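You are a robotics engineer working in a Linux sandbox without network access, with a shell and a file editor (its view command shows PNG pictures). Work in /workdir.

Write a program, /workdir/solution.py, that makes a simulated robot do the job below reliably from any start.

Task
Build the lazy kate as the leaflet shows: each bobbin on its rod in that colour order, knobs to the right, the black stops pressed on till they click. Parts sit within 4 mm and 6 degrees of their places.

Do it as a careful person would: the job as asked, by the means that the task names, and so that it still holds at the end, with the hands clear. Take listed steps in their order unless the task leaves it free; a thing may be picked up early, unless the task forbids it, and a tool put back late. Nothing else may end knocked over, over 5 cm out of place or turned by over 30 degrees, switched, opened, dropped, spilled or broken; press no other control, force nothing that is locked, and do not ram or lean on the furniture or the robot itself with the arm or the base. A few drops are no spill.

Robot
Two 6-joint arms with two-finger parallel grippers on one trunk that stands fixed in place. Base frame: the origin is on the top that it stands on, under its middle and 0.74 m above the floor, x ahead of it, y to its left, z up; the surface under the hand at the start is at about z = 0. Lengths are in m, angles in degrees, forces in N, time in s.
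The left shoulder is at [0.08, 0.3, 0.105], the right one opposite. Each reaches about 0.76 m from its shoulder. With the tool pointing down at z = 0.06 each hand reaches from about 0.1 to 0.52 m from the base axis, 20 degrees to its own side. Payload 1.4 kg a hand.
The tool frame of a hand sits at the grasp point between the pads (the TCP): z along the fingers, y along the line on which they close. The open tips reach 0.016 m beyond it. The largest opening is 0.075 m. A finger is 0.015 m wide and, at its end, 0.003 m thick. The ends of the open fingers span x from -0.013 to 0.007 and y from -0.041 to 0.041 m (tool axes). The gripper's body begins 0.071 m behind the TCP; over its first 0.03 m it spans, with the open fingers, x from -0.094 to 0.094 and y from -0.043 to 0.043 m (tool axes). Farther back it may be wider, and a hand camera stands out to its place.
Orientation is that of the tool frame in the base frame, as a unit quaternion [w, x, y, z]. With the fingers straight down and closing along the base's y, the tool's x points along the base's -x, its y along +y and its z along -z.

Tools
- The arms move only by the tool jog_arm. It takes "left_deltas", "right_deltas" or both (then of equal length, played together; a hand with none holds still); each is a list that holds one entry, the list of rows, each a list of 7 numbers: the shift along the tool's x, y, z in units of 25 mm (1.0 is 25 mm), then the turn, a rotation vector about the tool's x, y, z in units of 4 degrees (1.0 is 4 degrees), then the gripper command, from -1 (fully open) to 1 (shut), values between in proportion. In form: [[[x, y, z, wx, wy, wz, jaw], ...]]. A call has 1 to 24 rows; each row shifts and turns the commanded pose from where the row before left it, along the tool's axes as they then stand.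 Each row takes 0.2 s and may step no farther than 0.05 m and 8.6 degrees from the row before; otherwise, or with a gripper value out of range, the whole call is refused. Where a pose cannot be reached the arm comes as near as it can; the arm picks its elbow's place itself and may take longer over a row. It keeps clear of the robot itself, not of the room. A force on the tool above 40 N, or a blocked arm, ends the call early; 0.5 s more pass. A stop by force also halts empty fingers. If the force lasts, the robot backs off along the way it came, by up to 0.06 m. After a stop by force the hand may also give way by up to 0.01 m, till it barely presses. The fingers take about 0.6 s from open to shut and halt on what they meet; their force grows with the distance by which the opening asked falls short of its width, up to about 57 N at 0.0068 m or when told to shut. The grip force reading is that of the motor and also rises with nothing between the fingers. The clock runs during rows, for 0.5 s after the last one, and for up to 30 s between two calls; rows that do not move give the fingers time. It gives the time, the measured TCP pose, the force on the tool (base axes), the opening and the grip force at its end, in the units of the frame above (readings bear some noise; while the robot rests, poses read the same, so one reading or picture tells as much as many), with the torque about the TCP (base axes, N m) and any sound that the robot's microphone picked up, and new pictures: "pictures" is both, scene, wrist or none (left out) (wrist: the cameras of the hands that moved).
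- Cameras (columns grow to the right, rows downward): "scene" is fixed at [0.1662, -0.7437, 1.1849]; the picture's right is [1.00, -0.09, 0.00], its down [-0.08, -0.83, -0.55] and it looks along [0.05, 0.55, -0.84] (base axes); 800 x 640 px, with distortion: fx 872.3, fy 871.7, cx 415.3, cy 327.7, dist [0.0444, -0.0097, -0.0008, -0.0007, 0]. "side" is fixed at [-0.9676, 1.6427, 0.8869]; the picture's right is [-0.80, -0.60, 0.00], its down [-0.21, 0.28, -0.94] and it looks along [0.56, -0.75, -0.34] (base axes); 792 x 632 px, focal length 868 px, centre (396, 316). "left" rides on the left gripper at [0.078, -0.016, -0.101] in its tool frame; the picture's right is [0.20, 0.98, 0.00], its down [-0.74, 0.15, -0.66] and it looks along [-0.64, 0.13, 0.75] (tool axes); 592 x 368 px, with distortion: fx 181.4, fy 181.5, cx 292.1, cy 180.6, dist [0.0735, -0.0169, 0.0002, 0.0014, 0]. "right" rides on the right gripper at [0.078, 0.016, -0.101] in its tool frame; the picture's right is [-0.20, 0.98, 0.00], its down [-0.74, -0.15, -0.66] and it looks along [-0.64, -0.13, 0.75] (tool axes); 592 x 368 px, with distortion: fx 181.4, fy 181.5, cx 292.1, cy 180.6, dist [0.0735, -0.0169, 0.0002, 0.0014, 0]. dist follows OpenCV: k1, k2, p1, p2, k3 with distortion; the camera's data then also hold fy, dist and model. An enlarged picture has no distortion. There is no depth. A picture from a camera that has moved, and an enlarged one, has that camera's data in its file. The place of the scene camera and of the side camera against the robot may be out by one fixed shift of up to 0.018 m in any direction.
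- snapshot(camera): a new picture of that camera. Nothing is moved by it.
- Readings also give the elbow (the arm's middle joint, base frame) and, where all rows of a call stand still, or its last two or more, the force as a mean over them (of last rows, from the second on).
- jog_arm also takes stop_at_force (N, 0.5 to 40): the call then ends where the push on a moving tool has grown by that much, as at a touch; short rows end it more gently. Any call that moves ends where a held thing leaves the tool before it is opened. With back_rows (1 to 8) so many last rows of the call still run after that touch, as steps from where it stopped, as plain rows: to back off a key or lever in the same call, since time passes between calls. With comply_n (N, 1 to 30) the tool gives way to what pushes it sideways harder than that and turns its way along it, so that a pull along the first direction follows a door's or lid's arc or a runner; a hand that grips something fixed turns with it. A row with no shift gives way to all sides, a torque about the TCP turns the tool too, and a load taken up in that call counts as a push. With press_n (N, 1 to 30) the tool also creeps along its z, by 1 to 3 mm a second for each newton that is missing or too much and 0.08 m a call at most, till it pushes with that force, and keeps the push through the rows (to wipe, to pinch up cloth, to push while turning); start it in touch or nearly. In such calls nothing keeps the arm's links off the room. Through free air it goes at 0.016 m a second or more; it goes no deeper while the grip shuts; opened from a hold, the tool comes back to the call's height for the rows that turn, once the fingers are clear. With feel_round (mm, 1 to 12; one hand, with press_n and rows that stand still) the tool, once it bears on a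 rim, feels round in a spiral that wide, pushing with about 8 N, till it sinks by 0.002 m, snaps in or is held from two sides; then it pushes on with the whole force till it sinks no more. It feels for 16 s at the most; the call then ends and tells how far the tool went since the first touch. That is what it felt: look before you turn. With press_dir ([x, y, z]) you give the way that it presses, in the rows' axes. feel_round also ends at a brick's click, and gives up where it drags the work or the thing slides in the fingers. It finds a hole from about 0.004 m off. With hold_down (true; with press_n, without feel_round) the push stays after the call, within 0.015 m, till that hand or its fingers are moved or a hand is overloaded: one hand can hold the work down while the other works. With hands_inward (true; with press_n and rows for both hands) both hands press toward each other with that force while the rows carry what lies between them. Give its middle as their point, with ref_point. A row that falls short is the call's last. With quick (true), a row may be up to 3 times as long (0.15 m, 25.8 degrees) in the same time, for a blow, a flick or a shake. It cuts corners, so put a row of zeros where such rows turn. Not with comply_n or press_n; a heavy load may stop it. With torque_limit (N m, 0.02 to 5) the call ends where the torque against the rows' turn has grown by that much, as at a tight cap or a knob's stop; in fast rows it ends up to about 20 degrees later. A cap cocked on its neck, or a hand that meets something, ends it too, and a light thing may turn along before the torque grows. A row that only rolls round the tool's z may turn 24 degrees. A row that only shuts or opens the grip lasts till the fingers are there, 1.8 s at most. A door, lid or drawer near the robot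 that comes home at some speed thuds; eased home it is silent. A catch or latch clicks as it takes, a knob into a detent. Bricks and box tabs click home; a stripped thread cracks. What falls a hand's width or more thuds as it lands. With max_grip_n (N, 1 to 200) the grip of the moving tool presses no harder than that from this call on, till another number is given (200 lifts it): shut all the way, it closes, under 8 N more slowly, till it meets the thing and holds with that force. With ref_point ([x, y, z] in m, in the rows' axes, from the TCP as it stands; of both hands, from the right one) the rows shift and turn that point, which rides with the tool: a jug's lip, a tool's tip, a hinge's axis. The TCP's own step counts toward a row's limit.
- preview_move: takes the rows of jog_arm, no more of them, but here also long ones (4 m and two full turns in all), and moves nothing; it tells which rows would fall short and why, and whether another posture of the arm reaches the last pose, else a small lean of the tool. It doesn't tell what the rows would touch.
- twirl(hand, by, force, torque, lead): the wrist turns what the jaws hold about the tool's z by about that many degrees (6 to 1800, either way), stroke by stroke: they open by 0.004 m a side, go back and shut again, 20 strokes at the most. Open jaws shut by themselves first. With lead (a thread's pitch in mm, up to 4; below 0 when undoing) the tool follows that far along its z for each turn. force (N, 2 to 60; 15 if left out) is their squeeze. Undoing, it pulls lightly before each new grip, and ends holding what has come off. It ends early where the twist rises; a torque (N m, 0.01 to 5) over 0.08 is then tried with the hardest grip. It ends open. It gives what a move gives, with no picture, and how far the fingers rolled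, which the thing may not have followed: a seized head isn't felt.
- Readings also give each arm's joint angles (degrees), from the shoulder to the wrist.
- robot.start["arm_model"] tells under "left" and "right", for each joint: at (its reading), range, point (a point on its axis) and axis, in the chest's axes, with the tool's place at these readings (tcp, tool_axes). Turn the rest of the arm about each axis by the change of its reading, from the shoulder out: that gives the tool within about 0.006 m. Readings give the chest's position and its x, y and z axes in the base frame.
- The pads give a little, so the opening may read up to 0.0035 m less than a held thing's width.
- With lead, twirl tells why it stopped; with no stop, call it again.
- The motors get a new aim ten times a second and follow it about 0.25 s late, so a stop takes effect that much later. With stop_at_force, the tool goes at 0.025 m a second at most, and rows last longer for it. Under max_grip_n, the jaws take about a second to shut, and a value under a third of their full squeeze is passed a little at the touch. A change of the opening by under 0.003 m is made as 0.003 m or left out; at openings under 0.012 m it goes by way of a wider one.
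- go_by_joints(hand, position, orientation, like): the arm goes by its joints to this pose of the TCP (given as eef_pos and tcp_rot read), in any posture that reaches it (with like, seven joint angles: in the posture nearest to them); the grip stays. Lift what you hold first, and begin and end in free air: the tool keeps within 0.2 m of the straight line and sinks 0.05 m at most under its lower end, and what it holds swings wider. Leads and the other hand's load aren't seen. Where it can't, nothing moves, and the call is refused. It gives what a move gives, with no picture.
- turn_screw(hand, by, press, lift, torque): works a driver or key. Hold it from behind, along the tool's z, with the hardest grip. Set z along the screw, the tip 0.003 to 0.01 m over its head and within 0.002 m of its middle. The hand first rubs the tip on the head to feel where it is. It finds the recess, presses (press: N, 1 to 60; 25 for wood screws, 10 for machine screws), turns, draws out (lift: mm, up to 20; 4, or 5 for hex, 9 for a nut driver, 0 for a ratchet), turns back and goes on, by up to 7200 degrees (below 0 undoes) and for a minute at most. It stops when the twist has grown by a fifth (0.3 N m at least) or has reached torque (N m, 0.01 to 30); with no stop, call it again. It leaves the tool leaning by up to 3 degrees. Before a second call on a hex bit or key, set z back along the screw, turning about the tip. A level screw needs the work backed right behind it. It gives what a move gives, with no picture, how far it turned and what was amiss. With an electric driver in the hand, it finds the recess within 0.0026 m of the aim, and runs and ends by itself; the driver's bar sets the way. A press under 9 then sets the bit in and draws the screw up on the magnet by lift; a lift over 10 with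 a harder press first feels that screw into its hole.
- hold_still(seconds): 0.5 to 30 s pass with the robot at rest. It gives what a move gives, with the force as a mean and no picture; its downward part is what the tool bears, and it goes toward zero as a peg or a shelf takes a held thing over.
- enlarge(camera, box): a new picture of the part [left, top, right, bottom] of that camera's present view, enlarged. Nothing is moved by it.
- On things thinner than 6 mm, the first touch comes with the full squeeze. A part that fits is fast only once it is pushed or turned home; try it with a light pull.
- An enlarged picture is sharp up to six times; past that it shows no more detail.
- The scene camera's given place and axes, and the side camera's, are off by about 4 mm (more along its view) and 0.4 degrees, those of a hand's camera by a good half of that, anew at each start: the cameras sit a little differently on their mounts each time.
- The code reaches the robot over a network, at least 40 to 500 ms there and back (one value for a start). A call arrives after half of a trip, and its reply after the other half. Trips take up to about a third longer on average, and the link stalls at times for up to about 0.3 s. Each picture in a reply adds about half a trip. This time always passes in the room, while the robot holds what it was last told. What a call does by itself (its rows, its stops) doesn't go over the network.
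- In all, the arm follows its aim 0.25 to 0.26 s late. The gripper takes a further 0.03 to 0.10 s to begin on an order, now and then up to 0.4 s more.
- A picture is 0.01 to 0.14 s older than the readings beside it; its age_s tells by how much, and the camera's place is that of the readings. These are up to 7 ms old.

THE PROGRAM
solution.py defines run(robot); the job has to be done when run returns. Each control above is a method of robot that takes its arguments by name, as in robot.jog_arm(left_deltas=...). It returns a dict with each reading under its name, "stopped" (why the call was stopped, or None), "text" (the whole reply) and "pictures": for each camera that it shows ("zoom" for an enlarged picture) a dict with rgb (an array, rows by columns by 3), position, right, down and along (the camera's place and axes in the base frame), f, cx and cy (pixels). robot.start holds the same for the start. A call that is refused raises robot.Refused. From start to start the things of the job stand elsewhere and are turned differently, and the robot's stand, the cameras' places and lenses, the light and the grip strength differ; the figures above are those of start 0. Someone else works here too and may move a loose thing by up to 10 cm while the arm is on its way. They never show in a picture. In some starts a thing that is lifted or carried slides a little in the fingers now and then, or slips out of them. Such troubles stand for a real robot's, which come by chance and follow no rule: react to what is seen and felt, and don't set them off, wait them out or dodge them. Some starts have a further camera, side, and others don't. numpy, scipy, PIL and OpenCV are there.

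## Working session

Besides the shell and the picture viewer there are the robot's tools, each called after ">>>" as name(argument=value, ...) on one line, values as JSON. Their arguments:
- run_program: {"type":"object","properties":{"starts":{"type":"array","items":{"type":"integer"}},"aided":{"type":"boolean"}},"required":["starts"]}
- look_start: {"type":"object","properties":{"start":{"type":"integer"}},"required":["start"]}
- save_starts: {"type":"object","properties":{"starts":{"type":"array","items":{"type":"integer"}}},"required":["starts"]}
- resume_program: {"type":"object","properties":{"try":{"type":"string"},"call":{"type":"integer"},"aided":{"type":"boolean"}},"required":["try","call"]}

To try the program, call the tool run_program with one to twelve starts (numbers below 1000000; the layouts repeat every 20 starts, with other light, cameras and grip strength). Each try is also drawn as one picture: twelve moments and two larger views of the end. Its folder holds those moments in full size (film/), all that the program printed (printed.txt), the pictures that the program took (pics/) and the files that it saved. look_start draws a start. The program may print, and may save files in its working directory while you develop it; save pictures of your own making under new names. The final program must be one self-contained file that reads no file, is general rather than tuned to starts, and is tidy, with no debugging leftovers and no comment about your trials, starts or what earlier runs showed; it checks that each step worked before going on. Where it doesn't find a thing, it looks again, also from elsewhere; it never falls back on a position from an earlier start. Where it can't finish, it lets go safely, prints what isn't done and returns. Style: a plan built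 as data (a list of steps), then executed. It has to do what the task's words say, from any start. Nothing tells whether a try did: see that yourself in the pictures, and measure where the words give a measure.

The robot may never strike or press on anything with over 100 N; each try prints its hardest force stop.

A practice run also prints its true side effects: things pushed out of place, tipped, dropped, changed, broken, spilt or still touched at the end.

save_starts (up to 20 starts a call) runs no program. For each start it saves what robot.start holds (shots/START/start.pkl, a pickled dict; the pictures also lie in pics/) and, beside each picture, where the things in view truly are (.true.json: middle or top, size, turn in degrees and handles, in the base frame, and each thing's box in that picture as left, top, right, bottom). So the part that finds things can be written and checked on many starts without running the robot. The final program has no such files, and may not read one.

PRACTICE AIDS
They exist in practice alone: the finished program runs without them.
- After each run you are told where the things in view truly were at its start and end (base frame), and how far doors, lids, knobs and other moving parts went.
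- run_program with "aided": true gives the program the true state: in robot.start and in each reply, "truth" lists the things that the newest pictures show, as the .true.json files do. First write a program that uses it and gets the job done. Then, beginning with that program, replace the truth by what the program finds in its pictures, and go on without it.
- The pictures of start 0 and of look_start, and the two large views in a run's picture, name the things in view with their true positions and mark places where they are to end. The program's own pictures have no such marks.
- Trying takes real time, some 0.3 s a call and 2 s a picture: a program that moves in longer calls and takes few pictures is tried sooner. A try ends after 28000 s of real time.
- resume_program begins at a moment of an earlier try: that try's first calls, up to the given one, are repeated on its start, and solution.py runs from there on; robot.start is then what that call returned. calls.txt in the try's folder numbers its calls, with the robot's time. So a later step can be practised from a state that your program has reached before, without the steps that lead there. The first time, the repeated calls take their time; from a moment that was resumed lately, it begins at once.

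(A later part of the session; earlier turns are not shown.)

```bash
cd /workdir; cat src/g_handling.py
```

```text
# ---------------------------------------------------------------- finding and handling the parts

class Handler(Rig):
    def __init__(self, robot):
        super().__init__(robot)
        self.tray = self.world.add(Node("tray", shift(330, 0, 0), tray_shape()), spread(0, 0))
        self.world.add(Scenery("surroundings", np.eye(4), surroundings_shape(), self.tray))
        self.parts = {name: self.world.add(Part(name, *entry, self.tray), spread(0, 0)) for name, entry in KIT.items()}
        self.base = self.parts["base"]
        for part in self.parts.values():
            part.base = self.base
        self.things = [self.tray, *self.parts.values()]
        self.views, self.support = [], Support()

    def on_base(self, *points):
        return apply(self.base.T, np.array(points) * MM)

    def around(self, x, y, z, size):
        """The corners of a box on the base."""
        return self.on_base(*((x, y, z) + SIGNS * size / 2))

    def stir_base(self, mm):
        self.world.loosen(self.base, spread((mm, mm, 0), (0, 0, mm / 2)))

    def look(self, *shots):
        """Take pictures and correct the world by them; the base may have been pushed, and a held part may have slid."""
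        self.views = [self.picture(*shot) for shot in shots]
        self.support = self.world.fit(self.views, self.things)
        self.refit(self.base, spread((5, 5, 0), (0, 0, 2.5)), enough=0.5)
        if self.support.share(self.base, max) < 0.3:
            self.follow_base()
        for hand in self.hands:
            if hand.held:
                part, slide = hand.held, spread((5, 0.3, 5), (0.5, 4, 0.5))
                self.refit(part, slide, hand.T)
                self.refit(part, slide, hand.T, 0.55, [shift(z=-drop) @ hand.T @ turn(Y, swing) @ part.local
                                                       for drop, swing in SLIDES])
                part.astray = self.support.share(part, max) < part.kind.shows
                if part.astray:
                    raise Setback(f"the {part.name} isn't seen where the fingers should have it")

    def follow_base(self):
        """Search for the base round its last place; if it shows clearly elsewhere, the step has to begin anew."""
        self.views.append(self.picture(self.scene, self.base.T[:3, 3], 2))
        built = [self.base] + [part for part in self.parts.values() if part.parent is self.base]
        places = self.world.search(self.views[-1], built, 120, 3, range(-40, 41, 4), 3)
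        if self.refit(self.base, spread((3, 3, 0), (0, 0, 3)), guesses=[T for _, T in places]):
            raise Setback("the base has been moved")

    def refit(self, part, deviation, frame=None, enough=0.75, guesses=None, toll=0.3):
        """Where the last pictures bear a part out poorly, try whether it fits them clearly better nearby."""
        if not self.support.share(part) < enough:
            return False
        best = kept = self.world.memento()
        needed = self.support.score(part, toll) + 3
        for guess in guesses or [part.T]:
            part.local = inv(part.parent.T) @ guess
            self.world.loosen(part, deviation, frame)
            support = self.world.fit(self.views, [part])
            if support.score(part) > needed and support.share(part) > 0.4:
                log("REFIT", part.name, self.support.counts[part], support.counts[part], tw(inv(kept[0][self.world.nodes.index(part)]) @ part.local))
                best, needed, self.support.counts[part] = self.world.memento(), support.score(part), support.counts[part]
            self.world.restore(kept)
        self.world.restore(best)
        return best is not kept

    def check(self, *parts):
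        """Make sure, by the last pictures, that these parts are in their seats."""
        for part in parts:
            self.refit(part, spread(4, 3))
            miss = np.abs(part.miss())
            log("check", part.name, part.miss(), self.support.counts[part])
            if np.any(np.r_[miss[:3], miss[3:].max()] > part.kind.play) or self.support.share(part, max) < 0.22:
                raise Setback(f"the {part.name} isn't seen in its place")

    def rating(self, hand, poses, ignore=(), opening=None, room=4):
        """How far inside the joints' ranges and how free of other things the hand is at these poses."""
        slack = min(hand.slack(T) for T in poses)
        if slack < 2:
            return slack - 100
        free = min(self.clearance(hand, T, ignore, opening, room) for T in poses)
        return min(slack, 12) + 6 * (free - room)

    def choose(self, hand, poses):
        """The first of these poses that suits the hand, or else the least bad."""
        return max(enumerate(poses), key=lambda pair: self.rating(hand, [pair[1]], room=14) - 0.3 * pair[0])[1]

    def watch_from(self, hand, places, points, work):
        """Send the free hand to the place, of these on the base, that best shows the points while the other is at `work`."""
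        def merit(rank):
            with hand.supposed_at(poses[rank]):
                view = 25 * self.in_sight(hand.camera, points) + self.elbow_room()
            return self.rating(hand, [poses[rank]], room=12) + view - 0.3 * rank

        hand.asked_opening = 5
        poses = [hand.feasible(self.base.T @ place, 5) for place in places]
        with (self.left if hand is self.right else self.right).supposed_at(work):
            best = max(range(len(poses)), key=merit)
        if np.any(np.greater(gap(hand.T, poses[best]), (8, 4))):
            self.travel(hand, poses[best])

    def lookouts(self, hand, middle):
        """Views of the place round a point: the scene camera's, then the hand's from either side above it."""
        yield self.picture(self.scene, middle, 2)
        for aside in (70, -70):
            with suppress(Unreachable):
                self.travel(hand, self.choose(hand, [pose((*middle[:2], 0)) @ shift(-lean * 2, aside, 135) @ aim(0, 0, lean)
                                                     for lean in (15, 25, 5, 35)]))
            yield self.picture(hand.camera)

    def likenesses(self, view, part, reach, step):
        """The two likeliest free places, within reach of the part's last one, where a view shows something like it."""
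        last, found, places = part.local, [], []
        starts = [part.resting(floor) for floor in (MAT_TOP, MAT_TOP + 20)]
        starts.append(pose((*part.T[:2, 3], part.cradle[2, 3]), starts[0][:3, :3]))
        yaws = np.arange(0, 360 if part.kind in (ROD, STOP) else 180, 6 if part.kind in (ROD, BOARD) else 15)
        for start in starts:
            part.local = inv(part.parent.T) @ start
            found += self.world.only(self.tray, part).search(view, [part], reach, step, yaws, 12)
        part.local = last
        for _, T in sorted(found, key=lambda pair: -pair[0]):
            if len(places) < 2 and self.fits_in(part, T) and all(np.any(np.greater(gap(T, P), (5 * step, 90))) for P in places):
                places.append(T)
        log("search", part.name, view.camera.name, [(T[:3, 3] / MM, round(np.arctan2(-T[0, 1], T[1, 1]) / DEG)) for T in places])
        return places

    def suppose(self, part, T):
        self.world.put(part, self.tray, inv(self.tray.T) @ T, spread((4, 4, 2), (2, 0.1, 4)))

    def whereabouts(self, hand, part):
        """Suppose the part, in turn, where it was last known and at the places where pictures show its like."""
        parent, last = part.parent, part.local
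        yield
        for view in self.lookouts(hand, (parent.T @ last)[:3, 3]):
            self.world.put(part, parent, last, spread(3, 3))
            places = []
            for T in self.likenesses(view, part, 150, 3):
                self.suppose(part, T)
                places += self.likenesses(self.picture(view.camera, part.corners(25), 6), part, 15, 1.5)[:1] or [T]
            for T in places:
                self.suppose(part, T)
                yield
        self.world.put(part, parent, last, spread(3, 3))

    def fits_in(self, part, T):
        """Whether the part at this pose would rest on something and not lie inside anything."""
        skin, middle = (min(thing.shape.distance(points, thing.T, 5 * MM) for thing in self.things if thing is not part) / MM
                        for points in (apply(T, part.shape.skin), apply(T, [part.shape.solids[0][1]])))
        return -4.5 < skin < 2.7 and middle > 0

    def plan_grasp(self, hand, part, stations):
        """The grasp, and the part's turns for picking and placing it, that suit both ends of the way."""
        opening, start = part.kind.width + 14, part.upright()
        ignore = [part, *self.hands, self.left.links, self.right.links]
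        ends = [[self.base.T @ part.seat @ station for station in stations], [start, start @ shift(z=part.kind.headroom)]]
        best = (-np.inf,)
        for order, grasp in enumerate(part.kind.grasps):
            choice = []
            for frames, room in zip(ends, (2, 3)):
                top = (-np.inf,)
                for rank, symmetry in enumerate(part.kind.turns):
                    cost = np.linalg.norm(rotvec(symmetry)) / (20 * DEG)
                    if top[0] < 12 - cost:
                        poses = [frame @ symmetry @ grasp for frame in frames]
                        top = max(top, (self.rating(hand, poses, ignore, opening, room) - cost, rank))
                choice.append(top)
            score = choice[0][0] + choice[1][0] - order
            best = max(best, (score, order, choice[1][1], choice[0][1]))
            if score > 22 - order:
                break
        if best[0] < -60:
            raise Unreachable(f"the {part.name} can't be reached")
        return part.kind.grasps[best[1]], part.kind.turns[best[2]], part.kind.turns[best[3]]

    def approach(self, hand, part, stations):
        """Bring the open fingers above the part, anew if it lies far from where it was supposed; tell whether it shows there."""
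        for _ in range(3):
            part.grasp, picking, part.placing = self.plan_grasp(hand, part, stations)
            hand.asked_opening, supposed = part.kind.width + 14, part.upright()
            self.travel(hand, supposed @ picking @ shift(z=part.kind.headroom) @ part.grasp)
            self.world.loosen(part, spread((1, 1, 0.3), (0.3, 0.1, 1)))
            self.look((hand.camera,), (hand.camera, part.corners(6), 4))
            self.refit(part, spread((6, 6, 0.5), (0.5, 0.1, 6)))
            if part.kind is BOARD:
                lengthwise = [part.T @ shift(x) for x in range(-96, 97, 12)]
                self.refit(part, spread((6, 0.5, 0.5), 0.3), guesses=lengthwise, toll=0.37)
            if self.support.share(part) < 0.6 and not part.lodged():
                self.refit(part, spread((2, 2, 2), (2, 0.1, 5)), guesses=self.likenesses(self.views[-1], part, 18, 1.5))
            log("approach", part.name, self.support.counts[part])
            if np.all(np.less(gap(part.upright(), supposed), (9, 7))):
                part.local = inv(part.parent.T) @ part.upright() @ picking
                return self.support.share(part) > 0.5
        return False

    def grasp(self, hand, part, stations):
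        """Find the part and shut the fingers on it."""
        for _ in self.whereabouts(hand, part):
            with suppress(Unreachable):
                if self.approach(hand, part, stations):
                    break
        else:
            raise Setback(f"the {part.name} isn't to be found within reach")
        if not part.lodged():
            part.lay = inv(self.tray.T) @ part.T
        self.move({hand: [part.T @ shift(z=height) @ part.grasp for height in (part.kind.headroom, 8, 1)]}, 8)
        self.settle(hand, part.T @ part.grasp, 1.3, 1)
        self.grip(hand, 0)
        if not hand.grips(part):
            raise Setback(f"the fingers missed the {part.name}")
        self.world.hand_over(part, hand)
        self.world.loosen(part, spread(0.8, 1.2))
        hand.held = part

    def fetch(self, hand, part, stations):
        """Get the part well into the fingers and off its place; one that has slid far in them is taken anew."""
        if hand.held is part and part.round and part.askew():
            self.put_back(hand)
        if hand.held is part:
            return
        self.grasp(hand, part, stations)
        self.move({hand: [hand.feasible(shift(z=26) @ hand.T, 1)]}, 7)
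        self.look((hand.camera, part.corners(12), 3))
        if not part.round and part.askew():
            self.put_back(hand)
            raise Setback(f"the {part.name} slid in the fingers")

    def put_back(self, hand):
        """Set the held part down where it was picked up."""
        part = hand.held
        poses = [self.tray.T @ part.lay @ symmetry @ inv(part.local) for symmetry in part.kind.turns]
        goal = hand.feasible(max(poses, key=lambda T: self.rating(hand, [shift(z=8) @ T, shift(z=30) @ T])
                                 - gap(T, hand.T)[1] / 20), 2)
        if gap(hand.T, goal)[0] > 30:
            self.travel(hand, hand.feasible(shift(z=26) @ goal, 1))
        self.move({hand: [shift(z=1.5) @ goal]}, 4)
        self.settle(hand, shift(z=1) @ goal, 1.3, 1.5)
        self.release(hand, spread(0, 0))
        self.world.put(part, self.tray, part.lay, spread((1.5, 3, 0.5), (1, 0.1, 2)))

    def release(self, hand, deviation):
        """Open the fingers, leaving the part to the base, and draw them up off it."""
        part, hand.held = hand.held, None
        self.world.hand_over(part, self.base)
        self.world.loosen(part, deviation)
        away = shift(*(part.T[:3, 2] * part.kind.headroom)) @ hand.T
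        self.grip(hand, part.kind.width + 12)
        self.move({hand: [hand.feasible(away, 1)]}, 10)

    def holding(self, part, offset=np.eye(4)):
        """The pose of the hand at which the part that it holds is offset so from its seat."""
        return self.base.T @ part.seat @ offset @ part.placing @ inv(part.local)

    def line_up(self, part, offset, shots, point=np.eye(4), mm=0.9, degrees=0.6):
        """Look and correct till a point of the held part is where it belongs at this offset from its seat."""
        def miss():
            return np.array(gap(part.T @ point, self.holding(part, offset) @ part.local @ point))

        hand = part.parent
        for attempt in range(4):
            self.world.loosen(part, spread(0.15, 0.15))
            self.look(*shots())
            seen = miss()
            if part.round and part.askew() and seen[0] > 8:
                raise Setback(f"the {part.name} has slid in the fingers")
            self.settle(hand, self.holding(part, offset), mm, degrees, part.local @ point)
            log("line up", part.name, seen, miss(), self.support.counts[part])
            if np.all(seen < (4, 2.5)) and np.all(miss() < (1.5 * mm + 0.3 * attempt, 2 * degrees + 0.3 * attempt)):
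                return
        raise Setback(f"the {part.name} couldn't be lined up")

    def bear_down(self, part, newtons):
        """Press the held part onto its seat, and ease off."""
        hand = part.parent
        self.move({hand: [hand.pushing(self.holding(part), -newtons * Z, part.T[:3, 3])] * 3}, 4)
        self.move({hand: [hand.T]}, 6)

    def recover(self):
        """After a setback: suppose what has left the fingers where it will have come to rest; set down what lies amiss in them."""
        for hand in self.hands:
            part = hand.held
            if part and not hand.grips(part):
                hand.held = None
                log("LOST", part.name, hand.T[:3, 3] / MM, part.lodged())
                self.world.hand_over(part, self.base)
                self.world.loosen(part, spread(2, 2))
                if not part.lodged():
                    fallen = inv(self.tray.T) @ part.resting(MAT_TOP)
                    self.world.put(part, self.tray, part.lay if gap(fallen, part.lay)[0] < 25 else fallen, spread((3, 3, 1), 2))
                self.grip(hand, part.kind.width + 14)
            elif part and part.astray and not part.lodged():
                self.put_back(hand)
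            elif not part and hand.asked_opening == 0:
                self.grip(hand, min(hand.opening + 14, FULL_OPENING))

    def let_go(self):
        """Leave each held part in its seat, or else where it was picked up."""
        for hand in self.hands:
            with suppress(*self.troubles):
                self.recover()
                if hand.held and not hand.held.lodged():
                    self.put_back(hand)
            with suppress(*self.troubles):
                if hand.held:
                    self.lower(hand)
                    self.release(hand, spread(2, 2))

    def lower(self, hand):
        """Bring the held part straight down till it almost touches what is below it."""
        goal = hand.T
        while not hand.held.lodged() and self.clearance(hand, shift(z=-2) @ goal) > 0.5:
            goal = shift(z=-2) @ goal
        self.move({hand: [goal]}, 5)
```

```bash
cd /workdir; cat src/h_job.py
```

```text
# ---------------------------------------------------------------- the steps

class Job(Handler):
    def find_kit(self):
        """Find the tray in a picture, then learn from close looks at the base how the hands truly lie."""
        guides = [self.tray, self.base] + [part for part in self.parts.values() if part.kind is BOBBIN]
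        unknown = self.world.memento()
        for view in chain([self.lenses[self.scene]], self.lookouts(self.left, self.tray.T[:3, 3])):
            for _, T in self.world.search(view, guides, 180, 5, (-8, -4, 0, 4, 8), 1):
                self.world.put(self.tray, None, T, spread((6, 6, 0.3), (0.05, 0.05, 2)))
            for part in self.parts.values():
                self.world.loosen(part, spread((0.7, 0.7, 0.15), (0.05, 0.05, 0.3)))
            support = self.world.fit([view], self.things)
            log("kit", view.camera.name, [support.counts[g] for g in guides])
            if support.share(self.tray) > 0.7:
                break
            self.world.restore(unknown)
        else:
            raise Setback("the kit isn't to be seen")
        self.look((self.left.camera,), (self.right.camera,))
        for hand, other, y in ((self.right, self.left, 260), (self.left, self.right, -260)):
            hand.asked_opening = 30
            self.travel(other, self.choose(other, [self.base.T @ shift(0, y, 115) @ aim(0, 0, lean) for lean in (10, 20, 30)]))
            self.travel(hand, self.choose(hand, [self.base.T @ shift(0, np.sign(y) * -20, 75) @ aim(0, 0, lean)
                                                 for lean in (0, 10, 20, 30)]))
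            self.look((hand.camera,), (other.camera,))
            self.world.loosen(hand.camera, spread(2, 0))
            if not self.world.fit([self.picture(hand.camera, hand.T[:3, 3], 1.8)], [hand]).share(hand) > 0.6:
                raise Setback(f"the {hand.name} camera doesn't show its fingers")

    def stand_board(self, board):
        """Dip one corner into the slot, draw it to the slot's wall and end, then swing the board down."""
        def tipped(x, y, depth, pitch, roll):
            return shift(x - 100, y, 12 - depth - 31) @ turn(Y, -pitch) @ turn(X, roll) @ shift(100, 0, 31)

        def shots():
            slot = self.around(SLOT_X, slot_y, 38, (220, 0, 75))
            return (left.camera, slot, 1.7), (right.camera, slot, 2.5)

        def look_again():
            self.world.loosen(board, spread(0.5, 1))
            self.stir_base(1)
            self.look(*shots())

        left, right = self.hands
        self.fetch(left, board, [tipped(4, -2, -30, 7, -5), np.eye(4)])
        corner = inv(board.placing) @ shift(-100, 0, -31)
        slot_y = board.seat[1, 3] / MM
        self.watch_from(right, [shift(20, slot_y - away, 95) @ aim(yaw, lean, 15) for away in (180, 205, 230)
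                                for yaw, lean in ((50, 15), (35, 10), (20, 0))],
                        self.around(SLOT_X, slot_y - 9, 30, (200, 0, 30)), self.holding(board))
        self.travel(left, self.holding(board, tipped(4, -2, -20, 7, -5)))
        self.stir_base(0.5)
        self.look((left.camera,), (right.camera,))
        for sweep in (2, 3.5, 5):
            hover = tipped(4, -sweep, -5, 7, -5)
            self.move({left: [self.holding(board, hover)]}, 5)
            self.line_up(board, hover, shots, corner)
            self.nudge(left, [self.holding(board, tipped(*station)) for station in (
                (4, -sweep, 3, 7, -5), (4, sweep + 1, 4, 7, -5), (4, sweep / 2, 6, 7, -2), (4, 0, 8, 6, 0))], 1.5)
            look_again()
            log("dipped", BASE_TOP - (inv(self.base.T) @ board.T @ corner)[2, 3] / MM, board.miss())
            if (inv(self.base.T) @ board.T @ corner)[2, 3] / MM < BASE_TOP - 2.5:
                break
        else:
            raise Setback(f"the {board.name} didn't find its slot")
        for newtons in (2, 4.5, 7):
            pull, point = -newtons * self.base.T[:3, 0], (board.T @ corner)[:3, 3]
            self.move({left: [left.pushing(self.holding(board, tipped(0, 0, depth, pitch, 0)), share * pull, point)
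                              for depth, pitch, share in ((8, 5.5, 1), (8, 0, 1), (15, 0, 0.3))]}, 1.5)
            self.bear_down(board, 12)
            log("swung", newtons, board.miss())
            if board.miss()[2] < 3:
                break
        look_again()
        self.check(board)
        self.release(left, spread(0.3, 0.7))
        self.look(*shots())
        self.check(board)

    def from_right(self):
        """The right hand's shot of the right board."""
        return self.right.camera, self.on_base((-90, -57, 90), (115, -57, 10)), 2.5

    def from_left(self, rod):
        """The left hand's shot of the place where a rod comes out of the left board."""
        return self.left.camera, self.around(rod.seat[0, 3] / MM, 60, 40, (100, 0, 60)), 3

    def start_rod(self, rod):
        """Put the rod's tip into its hole in the right board, aiming high: the wrist dips when the tip meets the rim."""
        def shots():
            return (left.camera, [rod.T[:3, 3], *self.on_base((x, 30, 60))], 2.5), self.from_right()

        left, right = self.hands
        x = rod.seat[0, 3] / MM
        if right.held is not rod and rod.lodged():
            self.grasp(right, rod, [drawn(-75), np.eye(4)])
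        if right.held is rod and rod.tip()[1] > -65 and abs(rod.tip()[2]) < 40:
            self.move({right: [shift(*(-self.base.T[:3, 1] * (rod.tip()[1] + 72))) @ right.T]}, 4)
        if left.held:
            self.put_back(left)
        self.fetch(right, rod, [drawn(-75), np.eye(4)])
        self.watch_from(left, [shift(x - 10, -10, 105) @ aim(yaw, 0, lean)
                               for yaw, lean in ((-20, 25), (-20, 35), (-35, 30), (-20, 15))],
                        self.around(x, -75, 66, (20, 40, 0)), self.holding(rod, drawn(-47)))
        self.travel(right, self.holding(rod, drawn(-75)))
        self.look((left.camera,), (right.camera,))
        for aside, above in ((0, 1.8), (0, 3.8), (1.5, 2), (-1.5, 2), (0, 0)):
            offset = shift(aside, 0, above)
            self.move({right: [self.holding(rod, offset @ drawn(-61.5))]}, 5)
            self.line_up(rod, offset @ drawn(-61.5), shots, shift(y=ROD_TIP))
            self.nudge(right, [self.holding(rod, offset @ drawn(-49)), self.holding(rod, shift(z=0.5) @ drawn(-48))], 2.5)
            self.stir_base(0.5)
            self.world.loosen(rod, spread(0.2, 0.3))
            self.look(*shots())
            log("started", rod.tip(), rod.miss(), self.support.counts[rod])
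            if rod.lodged():
                return
        raise Setback(f"the {rod.name} didn't enter the right board")

    def thread_bobbin(self, bobbin, rod):
        """Hold the bobbin between the boards, push the rod into it and leave it hanging there."""
        def shots():
            return (left.camera, bobbin.corners(25), 2), self.from_right(), (self.scene, bobbin.corners(40), 6)

        left, right = self.hands
        if left.held is not bobbin and bobbin.lodged() and rod.lodged() and rod.tip()[1] > -25:
            return
        if right.held is not rod or not rod.lodged() or rod.askew():
            self.start_rod(rod)
        if rod.tip()[1] > -46:
            self.move({right: [self.holding(rod, drawn(-49))]}, 3)
            self.settle(right, self.holding(rod, drawn(-49)), 1.5, 1.5)
        self.fetch(left, bobbin, [shift(z=55), np.eye(4)])
        if not bobbin.lodged():
            self.travel(left, self.holding(bobbin, shift(z=55)))
            self.line_up(bobbin, shift(z=52), shots, mm=1.1, degrees=0.8)
            for aside in (0, -3, 3):
                self.nudge(left, [self.holding(bobbin, shift(0, aside, height)) for height in (52, 36)], 4)
                log("between", aside, bobbin.miss())
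                if bobbin.miss()[2] < 41:
                    break
                self.move({left: [self.holding(bobbin, shift(0, aside, 54))]}, 5)
            else:
                raise Setback(f"the {bobbin.name} didn't go between the boards")
            self.nudge(left, [self.holding(bobbin, shift(y=aside))], 6)
        self.line_up(bobbin, np.eye(4), shots, mm=1.3, degrees=0.9)
        last = next((y for y in range(30, -15, -5) if self.clearance(right, self.holding(rod, drawn(y)), self.things) > 12), -15)
        for depth in (-25, last):
            if rod.lodged():
                self.move({right: [self.holding(rod, drawn(depth))]}, 4)
            if rod.tip()[1] < depth - 8:
                raise Setback(f"the {rod.name} didn't enter the {bobbin.name}")
        self.stir_base(0.5)
        self.world.loosen(rod, spread(0.3, 0.5))
        self.look(*shots())
        log("threaded", depth, rod.tip(), rod.miss(), bobbin.miss(), self.support.counts[rod])
        if not rod.lodged() or rod.tip()[1] < depth - 10:
            raise Setback(f"the {rod.name} didn't enter the {bobbin.name}")
        self.check(bobbin)
        self.release(left, spread(1, 1))

    def push_home(self, bobbin, rod):
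        """Steer the rod's tip, which the bobbin hides, through the left board till the knob is home."""
        def shots():
            axis = level(rod.T)
            along = apply(inv(axis), self.on_base((0, 1.5, ROD_Z))[0])[1] / MM
            self.world.put(bobbin, rod, inv(rod.T) @ axis @ shift(0, along, -1.2), spread((0.3, 1.5, 0.15), (0.15, 0, 0.3)))
            camera, points, zoom = self.from_left(rod)
            return (camera, [*points, *self.on_base((x, -57, 70))], zoom), self.from_right()

        def look_again():
            self.stir_base(1)
            self.world.loosen(rod, spread(0.3, 0.5))
            self.look(*shots())

        left, right = self.hands
        x = rod.seat[0, 3] / MM
        if right.held is rod and rod.askew():
            self.release(right, spread(1, 2))
        if right.held is not rod:
            self.grasp(right, rod, [np.eye(4)])
        self.watch_from(left, [shift(x, 125, 85) @ aim(-90, -lean, roll) for lean, roll in ((35, 0), (35, 15), (25, 0), (35, -15))],
                        self.around(x, 60, ROD_Z, (16, 0, 16)), self.holding(rod))
        for aside, above in ((0, 0.4), (0, 2), (1.5, 0.4), (-1.5, 0.4), (0, -1)):
            if rod.tip()[1] > 53:
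                break
            self.move({right: [self.holding(rod, drawn(39, aside, above))]}, 4)
            self.world.loosen(rod, spread(0.3, 0.7))
            self.line_up(rod, drawn(39, aside, above), shots, shift(y=ROD_TIP), 1.1, 1)
            self.nudge(right, [self.holding(rod, drawn(58, aside, above))], 2.5)
            look_again()
            log("second hole", rod.tip(), self.support.counts[rod])
        if rod.tip()[1] <= 53:
            raise Setback(f"the {rod.name} didn't enter the left board")
        self.move({right: [self.holding(rod, shift(y=4))]}, 3)
        look_again()
        self.check(rod, bobbin)
        self.move({right: [right.T]})
        self.release(right, spread(0.5, 0.7))
        self.world.hand_over(bobbin, self.base)

    def press_stop(self, stop, rod):
        """Hold the rod by its knob and press the stop onto its tip till it clicks."""
        def shots():
            return [self.from_left(rod)]

        left, right = self.hands
        if not stop.clicked:
            if right.held is not rod:
                self.grasp(right, rod, [np.eye(4)])
                self.stir_base(1)
            if left.held is not stop and stop.lodged():
                self.grasp(left, stop, [np.eye(4)])
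            if not stop.lodged():
                self.fetch(left, stop, [shift(y=35), np.eye(4)])
                self.travel(left, self.holding(stop, shift(y=35)))
                self.look((left.camera,), *shots())
                self.move({left: [self.holding(stop, shift(y=18))]}, 5)
                self.line_up(stop, shift(y=18), shots)
            self.nudge(left, [self.holding(stop, shift(y=2))], 2)
            self.world.loosen(stop, spread(0.3, 0.7))
            self.stir_base(1)
            self.look(*shots())
            log("on tip", stop.miss(), rod.miss(), self.support.counts[stop])
            if stop.miss()[1] - rod.miss()[1] < 10:
                self.squeeze(stop, rod)
        if not stop.clicked:
            self.move({left: [self.holding(stop, shift(y=30))]}, 4)
            raise Setback(f"the {stop.name} didn't click")
        for hand in self.hands:
            if hand.held:
                self.release(hand, spread(0.7, 0.7))
        self.stir_base(1.5)
        self.look(*shots(), (right.camera, rod.corners(20), 3))
        self.check(stop, rod)

    def squeeze(self, stop, rod):
        """Push the stop and the rod against each other, harder and harder till the click, and ease off."""
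        places = {self.left: self.holding(stop, shift(y=2)), self.right: self.holding(rod)}
        for newtons in range(8, 29, 4):
            paths = {hand: [hand.pushing(places[hand], sign * newtons * self.base.T[:3, 1], hand.held.T[:3, 3])] * 2
                     for hand, sign in zip(self.hands, (-1, 1))}
            if stop.clicked or not self.move(paths, 6):
                break
        self.move({self.left: [self.holding(stop)], self.right: [self.holding(rod)]}, 10)

    def plant_post(self, post):
        """Lower the post into its hole, lifting and aiming anew where it meets the rim."""
        def shots():
            return [(hand.camera, self.around(POST_X, 0, 40, (50, 50, 80)), 4) for hand in self.hands]

        left, right = self.hands
        rim = BASE_TOP - POST_FLOOR
        self.fetch(left, post, [shift(z=rim + 18), np.eye(4)])
        self.watch_from(right, [shift(x, -225, 75) @ aim(yaw, 25, lean)
                                for lean in (0, 15) for x, yaw in ((-110, 80), (-100, 60), (-90, 45))],
                        self.around(POST_X, -8, 25, (20, 0, 26)), self.holding(post))
        self.travel(left, self.holding(post, shift(z=rim + 18)))
        self.look((left.camera,), (right.camera,))
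        for x, y in ((0, 0), (0, 0), (0, 1), (0, -1), (1, 0), (-1, 0)):
            self.move({left: [self.holding(post, shift(x, y, rim + 4))]}, 5)
            self.world.loosen(post, spread(0.5, 0.7))
            self.line_up(post, shift(x, y, rim + 2.5), shots, mm=0.7)
            self.nudge(left, [self.holding(post, shift(x, y, rim - 7))], 1.5)
            log("dipped", post.miss())
            if post.miss()[2] < rim - 3.5:
                break
        else:
            raise Setback("the post didn't find its hole")
        self.move({left: [self.holding(post, shift(z=-1))]}, 2)
        self.bear_down(post, 8)
        self.stir_base(1)
        self.world.loosen(post, spread(1, 1))
        self.look(*shots())
        self.check(post)
        self.release(left, spread(0.5, 1))
        self.look(*shots())
        self.check(post)

    def stand_clear(self):
        """Take the hands off to the sides, from where they see the whole kate."""
        for hand, other, side in ((self.left, self.right, 1), (self.right, self.left, -1)):
            self.watch_from(hand, [shift(-30, side * 205, 110) @ aim(-side * yaw, -side * 15, lean)
                                   for yaw in (70, 50, 30) for lean in (0, 15, 25)],
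                            self.around(-10, side * 35, 55, (200, 70, 20)), other.T)

    def look_over(self):
        """With the hands clear, see that every part is still in its seat."""
        self.stand_clear()
        self.stir_base(1)
        self.look(*((hand.camera, self.around(0, 0, 40, (250, 170, 100)), 3) for hand in self.hands))
        self.check(*self.parts.values())

    def carry_out(self, step):
        """Try a step till it works; gives what stood in its way if it never does."""
        for _ in range(ATTEMPTS):
            try:
                self.recover()
                step.action(self, *(self.parts[name] for name in step.parts))
                return None
            except self.troubles as setback:
                trouble = setback
                log("SETBACK", step.label, setback)
                print(f"{step.label}: {setback}")
        return trouble

    def give_up(self):
        self.let_go()
        with suppress(*self.troubles):
            self.stand_clear()


# ---------------------------------------------------------------- the plan

ATTEMPTS = 5
Step = namedtuple("Step", "label action parts")
PLAN = [
    Step("find the kit", Job.find_kit, []),
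    Step("stand the right board in its slot", Job.stand_board, ["right board"]),
    Step("stand the left board in its slot", Job.stand_board, ["left board"]),
    Step("start the far rod", Job.start_rod, ["far rod"]),
    Step("thread the teal bobbin", Job.thread_bobbin, ["teal bobbin", "far rod"]),
    Step("push the far rod home", Job.push_home, ["teal bobbin", "far rod"]),
    Step("start the middle rod", Job.start_rod, ["middle rod"]),
    Step("thread the yellow bobbin", Job.thread_bobbin, ["yellow bobbin", "middle rod"]),
    Step("push the middle rod home", Job.push_home, ["yellow bobbin", "middle rod"]),
    Step("start the near rod", Job.start_rod, ["near rod"]),
    Step("thread the red bobbin", Job.thread_bobbin, ["red bobbin", "near rod"]),
    Step("push the near rod home", Job.push_home, ["red bobbin", "near rod"]),
    Step("press the far stop on", Job.press_stop, ["far stop", "far rod"]),
    Step("press the middle stop on", Job.press_stop, ["middle stop", "middle rod"]),
    Step("press the near stop on", Job.press_stop, ["near stop", "near rod"]),
    Step("plant the guide post", Job.plant_post, ["post"]),
    Step("look the kate over", Job.look_over, []),
]


def run(robot):
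    job = Job(robot)
    for number, step in enumerate(PLAN):
        if job.carry_out(step):
            job.give_up()
            print("Not done: " + "; ".join(left.label for left in PLAN[number:]) + ".")
            return
    print("The lazy kate is built.")
```

```bash
cd /workdir; ls; for f in build.py lint.py hook.py x3.py x7.py off.py; do echo "=== $f"; cat $f; done
```

```text
__pycache__
build.py
cal1.py
cal2.py
cal3.py
cal4.py
cams.pkl
common.py
dev.py
dev2.py
dims.json
drops.py
exp_lib.py
f1.txt
f2.txt
fake.py
final_v1.py
hook.py
kin0.py
lg.sh
lint.py
misses.py
o1.txt
o2.txt
off.py
pics
resume.txt
runs
sh2.py
shares.py
sheet.py
shots
skimage_free.py
solution.py
src
src_v1
src_v14
src_v15
src_v16
src_v17
src_v18
start0
stats.sh
t1.py
t10.py
t11.py
t12.py
t13.py
t14.py
t15.py
t16.py
t2.py
t3.py
t4.py
t5.py
t6.py
t7.py
t8.py
t9.py
truth_all.txt
view
x1.py
x2.py
x3.py
x4.py
x5.py
x6.py
x7.py
=== build.py
import sys,glob,re
src=''.join(open(f).read() for f in sorted(glob.glob('/workdir/src/*.py')))
if len(sys.argv)>1: src+=open('/workdir/hook.py').read()+open(sys.argv[1]).read()
else: src=''.join(l for l in src.splitlines(True) if not re.match(r'\s*log\(',l) and not l.rstrip().endswith('# dev'))
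open('/workdir/solution.py','w').write(src); compile(src,'solution.py','exec')
=== lint.py
import ast,re,collections
src=open('solution.py').read(); t=ast.parse(src)
words=collections.Counter(re.findall(r'[A-Za-z_]\w*',re.sub(r'""".*?"""|#.*','',src,flags=re.S*0)))
for n in ast.walk(t):
    names=[]
    if isinstance(n,(ast.FunctionDef,ast.ClassDef)): names=[n.name]
    elif isinstance(n,(ast.Import,ast.ImportFrom)): names=[a.asname or a.name for a in n.names]
    elif isinstance(n,ast.Name) and isinstance(n.ctx,ast.Store): names=[n.id]
    elif isinstance(n,ast.Attribute) and isinstance(n.ctx,ast.Store): names=[n.attr]
    for x in names:
        if words[x]<2 and x not in('run','_'): print('once:',x,n.lineno)
for f in ast.walk(t):
    if isinstance(f,ast.FunctionDef):
        st={n.id for n in ast.walk(f) if isinstance(n,ast.Name) and isinstance(n.ctx,ast.Store)}|{a.arg for a in f.args.args}
        ld={n.id for n in ast.walk(f) if isinstance(n,ast.Name) and isinstance(n.ctx,ast.Load)}
        u=st-ld-{'_','self'}
        if u: print('unused in',f.name,u)
print('long',[(i+1,len(l)) for i,l in enumerate(src.split('\n')) if len(l)>132]); print(len(src.split('\n')),'lines'); print([l for l in src.split('\n') if re.search(r'\blog\(|open\(|dev\b|truth|pickle',l)])
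=== hook.py


# ================================================================ development only
import pickle as _pk, time as _time, os as _os, sys as _sys, types as _types, glob as _glob
np.set_printoptions(precision=1, suppress=True, linewidth=220)
_S = dict(n=0, t=0, t0=_time.time(), fit=0)
def log(*a): _flush(None); print(*a, file=open("log.txt", "a"))
def tw(T): return pose_twist(T) / spread(1, 1)
_TRUTH = {}
def _watch(r):
    """Aided runs: keep the truth, and note loose things that are seen at a new place."""
    j = _S.get("job")
    if r.get("truth"): _TRUTH[_S["n"]] = r["truth"]
    for t in r.get("truth") or []:
        c = np.array(t.get("centre", t.get("top", (0, 0, 0))), float)
        if j is None or not any(w in t["name"] for w in ("bobbin", "side board", "stop", "post", "kate base")): continue
        mine = [p for p in j.parts.values() if p.name.split()[-1] == t["name"].split()[-1]]
        d = min(np.linalg.norm(p.corners().mean(0) - c) for p in mine); seen = _S.setdefault("seen", [])
        if d > 0.02 and not any(n == t["name"] and np.linalg.norm(c - o) < 0.01 for n, o in seen):
            seen.append((t["name"], c)); log("TRUTH", _S["n"], round(d / MM), t["name"], c / MM, t.get("turn"))
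class _Proxy:
    def __init__(s, r): s._r = r; s.start = r.start; s.Refused = r.Refused
    def __getattr__(s, k):
        f = getattr(s._r, k)
        def g(**kw):
            _S["n"] += 1
            r = f(**kw)
            if k in ("snapshot", "enlarge"): _watch(r)
            return r
        return g
_call = Rig.call
_REC = []
def _flush(self):
    if "pending" not in _S: return
    n, kw, r, rows = _S.pop("pending")
    o = f"#{n} t={r['time']} " + " ".join(f"{k}={v}" for k, v in kw.items() if "deltas" not in k) + (f" STOP[{r['stopped'][:150]}]" if r["stopped"] else "")
    for h, T, reading, joints, force, opening in rows:
        d = np.r_[(reading[:3, 3] - h.command[:3, 3]) / MM, rotvec(reading[:3, :3] @ h.command[:3, :3].T) / DEG]
        o += f" | {h.name[0]}{len(kw.get(h.name + '_deltas', [[]])[0])} at {T[:3, 3] / MM} off {d} F {force} w {opening:.1f}"
        _REC.append(dict(n=n, side=h.name, command=h.command, reading=reading, joints=joints, force=force, torque=r[h.name + "_torque"]))
    skip = ("time", "left_", "right_", "chest", "stopped", "left joints", "right joints")
    print(o, *["<" + l[:420] + ">" for l in r["text"].split("\n") if l and not l.startswith(skip)], file=open("log.txt", "a"))
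def _logged(self, tool, **kw):
    _flush(self)
    r = _call(self, tool, **kw); _S["t"] = r["time"]; _S["job"] = self
    _S["pending"] = (_S["n"], kw, r, [(h, h.T, h.reading, h.joints, h.force, h.opening) for h in self.hands if h.name + "_deltas" in kw or kw.get("hand") == h.name])
    return r
Rig.call = _logged
_fit = World.fit
def _drawn(self, views, things):
    t = _time.process_time(); sup = _fit(self, views, things); _S["fit"] += 1; t = _time.process_time() - t
    _os.makedirs("fit", exist_ok=True)
    for k, (m, _, _) in enumerate(self.sights if sup.counts else []):
        im = m.view.rgb.copy(); uv, _ = m.linearise(self); off, odds = m.candidates(uv, 3); ok = ((np.abs(off) < 1) & (odds > 0)).any(1)
        for p, o in zip(np.round(uv).astype(int), ok):
            if 0 <= p[0] < im.shape[1] and 0 <= p[1] < im.shape[0]: im[p[1], p[0]] = (0, 255, 0) if o else (255, 0, 255)
        cv2.imwrite(f"fit/{_S['n']:03d}_{k}{m.view.camera.name}{'' if len(things) > 1 else '_r'}.png", im[:, :, ::-1])
    log(f"#{_S['n']} fit {t:.1f}s surprise {self.surprise:.1f} " + " ".join(f"{''.join(w[:3] for w in n.name.split())}:" + ",".join(f"{a}/{b}" for a, b in c if b) for n, c in sup.counts.items() if sum(b for _, b in c) > 15 and (sup.share(n) < 0.7 or n.parent is not None and n.parent.name != 'tray' or n.name == 'base')))
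    return sup
World.fit = _drawn
_look = Handler.look
def _kept(self, *shots, **kw):
    _os.makedirs("looks", exist_ok=True); _pk.dump(dict(_state(self, ""), cameras=[s[0].name for s in shots]), open(f"looks/look_{_S['n'] + len(shots):03d}.pkl", "wb"))
    _look(self, *shots, **kw)
Handler.look = _kept
def _state(job, tag):
    return dict(clicked={k: p.clicked for k, p in job.parts.items()}, n=_S["n"], t=_S["t"], cov=job.world.cov, placing={k: (p.placing, p.grasp, p.lay) for k, p in job.parts.items()}, nodes=[(n.name, n.memento(), None if n.parent is None else job.world.nodes.index(n.parent)) for n in job.world.nodes],
                 hands=[(h.command, h.asked_opening, None if h.held is None else job.world.nodes.index(h.held), h.mount) for h in job.hands], tag=tag,
                 extra={k: v for k, v in vars(job).items() if k in ("clicked", "hands_ready")})
def checkpoint(job, tag=""):
    _flush(None); _pk.dump(_REC, open("rec.pkl", "wb")); _pk.dump(_TRUTH, open("truth.pkl", "wb"))
    _pk.dump(_state(job, tag), open(f"state_{_S['n']:03d}.pkl", "wb")); log(f"=== checkpoint {_S['n']} {tag} t={_S['t']} real={_time.time() - _S['t0']:.0f}")
def revive(robot):
    """A Job as it was at the call from which this try resumes."""
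    run, n = open("/workdir/resume.txt").read().split()
    state = _pk.load(open(f"/workdir/runs/{run}/state_{int(n):03d}.pkl", "rb"))
    now = robot.start; robot.start = _pk.load(open(f"/workdir/runs/{run}/start.pkl", "rb")); _pk.dump(robot.start, open("start.pkl", "wb"))
    job = Job(robot); N = job.world.nodes
    for h in job.hands: h.read(now if "left_eef_pos" in now else robot.hold_still(seconds=0.5)); h.links.shape = link_shape(h.chain(h.joints)[2])
    for node, (name, m, p) in zip(N, state["nodes"]): node.parent = None if p is None else N[p]; node.restore(m)
    for h, (c, o, held, mount) in zip(job.hands, state["hands"]): h.command, h.asked_opening, h.held, h.mount = c, o, None if held is None else N[held], mount
    for k, p in state.get("placing", {}).items(): job.parts[k].placing, job.parts[k].grasp, job.parts[k].lay = p
    for k, c in state.get("clicked", {}).items(): job.parts[k].clicked = c
    job.world.cov = state["cov"]; vars(job).update(state["extra"]); _S["n"] = state["n"]
    return job, state["tag"]
def begin(robot):
    robot = _Proxy(robot)
    if robot.start.get("time", 1) > 0.5 or "arm_model" not in robot.start: return revive(robot)
    _pk.dump({k: v for k, v in robot.start.items()}, open("start.pkl", "wb"))
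    return Job(robot), None
=== x3.py
def run(robot):
    import traceback
    j, tag = begin(robot)
    first = 0 if tag is None else int(tag.split()[0]) + 1
    for k, step in enumerate(PLAN):
        if k < first: continue
        try:
            if j.carry_out(step):
                checkpoint(j, f"{k - 1} failed"); j.give_up(); print("NOT DONE from", step.label); _flush(None); return
        except Exception as e:
            log("FAILED", k, traceback.format_exc()); print("failed", k, e); checkpoint(j, f"{k - 1} crashed"); return
        checkpoint(j, f"{k} {step.label}")
    print("built")
=== x7.py
KEYS = {-0.2161: 113, -0.1175: 115, -0.0318: 119, 0.7293: 120, 0.6012: 121}

def drop(j, hand, part, stations, share):
    j.fetch(hand, part, stations)
    path = j.route(hand, j.holding(part, stations[0])); k = max(int(len(path) * share), 1)
    track = glide([hand.command] + [hand.reading_at(T) for T in path[:k + 2]], 28, 8)
    if len(track) > 20: j.play({hand: track[:-8]}); track = track[-8:]
    rows = [[*(pose_twist(inv(A) @ B) / spread(25, 4)).tolist(), 1 if i < len(track) - 3 else 1 - 2 * (part.kind.width + 16) / 75] for i, (A, B) in enumerate(zip([hand.command] + track, track))]
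    j.call("jog_arm", **{hand.name + "_deltas": [rows]}); hand.command = track[-1]
    hand.held = None; hand.asked_opening = 5; middle = part.T[:3, 3].copy()
    log("DROP", part.name, hand.name, _S["n"], middle / MM, round(share, 2))
    j.world.put(part, j.tray, shift(0, 0, -500), spread(0, 0))
    for aside in (70, -70):
        with suppress(Unreachable):
            j.travel(hand, j.choose(hand, [pose((*middle[:2], 0)) @ shift(-lean * 2 - 10, aside, 150) @ aim(0, 0, lean) for lean in (5, 15, 25, 35)]))
        j.world.loosen(hand, np.r_[np.zeros(6), spread(0.3, 0.1)])
        j.look((hand.camera,), (j.scene, (*middle[:2], 0.03), 2.5)); log("SURVEY", part.name, _S["n"])
    checkpoint(j, "drop")
def run(robot):
    import traceback
    j, tag = begin(robot)
    x = float(_pk.load(open("start.pkl", "rb"))["pictures"]["scene"]["position"][0]); which = KEYS.get(round(x, 4)); log("WHICH", which)
    for k, step in enumerate(PLAN[:{115: 7, 119: 2, 121: 3, 120: 3, 113: 3}.get(which, 1)]):
        if j.carry_out(step): checkpoint(j, f"{k - 1} failed"); return
        checkpoint(j, f"{k} {step.label}")
    if which: return
    rnd = np.random.default_rng(int(abs(x) * 1e4)); P = j.parts
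    small = [("far stop", [shift(y=35), np.eye(4)]), ("post", [shift(z=34), np.eye(4)]), ("teal bobbin", [shift(z=55), np.eye(4)])]
    board = [shift(0, 0, 35), np.eye(4)]
    todo = [(j.right, "far rod", [drawn(-75), np.eye(4)])] + [(j.left, *small[i]) for i in rnd.permutation(3)[:2]] + [(j.left, "right board", board), (j.left, "left board", board)]
    for hand, name, stations in todo:
        try:
            j.recover(); drop(j, hand, P[name], stations, rnd.uniform(0.6, 1) if name == "right board" else rnd.uniform(0.2, 0.7) if name == "left board" else rnd.uniform(0.15, 1))
            if hand is j.right: j.travel(hand, j.choose(hand, [j.base.T @ shift(0, -280, 115) @ aim(0, 0, lean) for lean in (10, 20, 30)]))
        except Exception as e:
            log("FAILED", name, traceback.format_exc()); j.let_go()
    checkpoint(j, "end")
=== off.py
"""offline: a Job at a checkpoint, with the pictures of given calls"""
import sys,pickle,json,glob,os,types,numpy as np,cv2,time
exec(''.join(open(f).read() for f in sorted(glob.glob('/workdir/src/*.py'))))
np.set_printoptions(precision=1,suppress=True,linewidth=200)
log=print
def tw(T): return pose_twist(T)/spread(1,1)
def load_picture(path):
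    p=json.load(open(path[:-4]+'.json')); p['rgb']=cv2.imread(path)[:,:,::-1].copy(); return p
def pic_of(run,call):
    calls=[l.split() for l in open(f'runs/{run}/calls.txt')]
    k=[int(c[0]) for c in calls if c[3] in('snapshot','enlarge')].index(call)
    return load_picture([f for f in sorted(glob.glob(f'runs/{run}/pics/*.png')) if '/000_' not in f][k])
def job_at(run,n,call=None,file='state'):
    R=types.SimpleNamespace(start=pickle.load(open(f'runs/{run}/start.pkl','rb')),Refused=KeyError); j=Job(R); N=j.world.nodes
    st=pickle.load(open(f'runs/{run}/{file}_{n:03d}.pkl','rb')); rec=pickle.load(open(f'runs/{run}/rec.pkl','rb'))
    for node,(name,m,p) in zip(N,st['nodes']): node.parent=None if p is None else N[p]; node.restore(m)
    for h,(c,o,held,mount) in zip(j.hands,st['hands']):
        h.command,h.asked_opening,h.held,h.mount=c,o,None if held is None else N[held],mount
        r=[r for r in rec if r['side']==h.name and r['n']<=(call or n)][-1]
        h.reading,h.joints=r['reading'],r['joints']; h.opening=h.held.kind.width-2 if h.held else o; h.shape=gripper_shape(h.opening)
        h.twists=np.c_[h.chain(h.joints+h.errors[:6])[1],np.eye(6)]; h.restore(h.errors); h.links.shape=link_shape(h.chain(h.joints)[2])
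    for k,p in st['placing'].items(): j.parts[k].placing,j.parts[k].grasp,j.parts[k].lay=p
    j.world.cov=st['cov']; return j
def feed(j,run,calls):
    it=iter(calls)
    def f(camera,**kw):
        p=pic_of(run,next(it)); return dict(pictures={camera:p,'zoom':p})
    j.robot.snapshot=j.robot.enlarge=f
def overlay(j,path):
    ims=[]
    for v in j.views:
        m=Marks(j.world,v,j.things,4,2); im=v.rgb.copy()
        uv,_=m.linearise(j.world); off,odds=m.candidates(uv,3); ok=((np.abs(off)<1)&(odds>0)).any(1)
        for p,o in zip(np.round(uv).astype(int),ok):
            if 0<=p[0]<im.shape[1] and 0<=p[1]<im.shape[0]: im[p[1],p[0]]=(0,255,0) if o else (255,0,255)
        ims.append(im[:368,:592])
    return np.hstack(ims)
```

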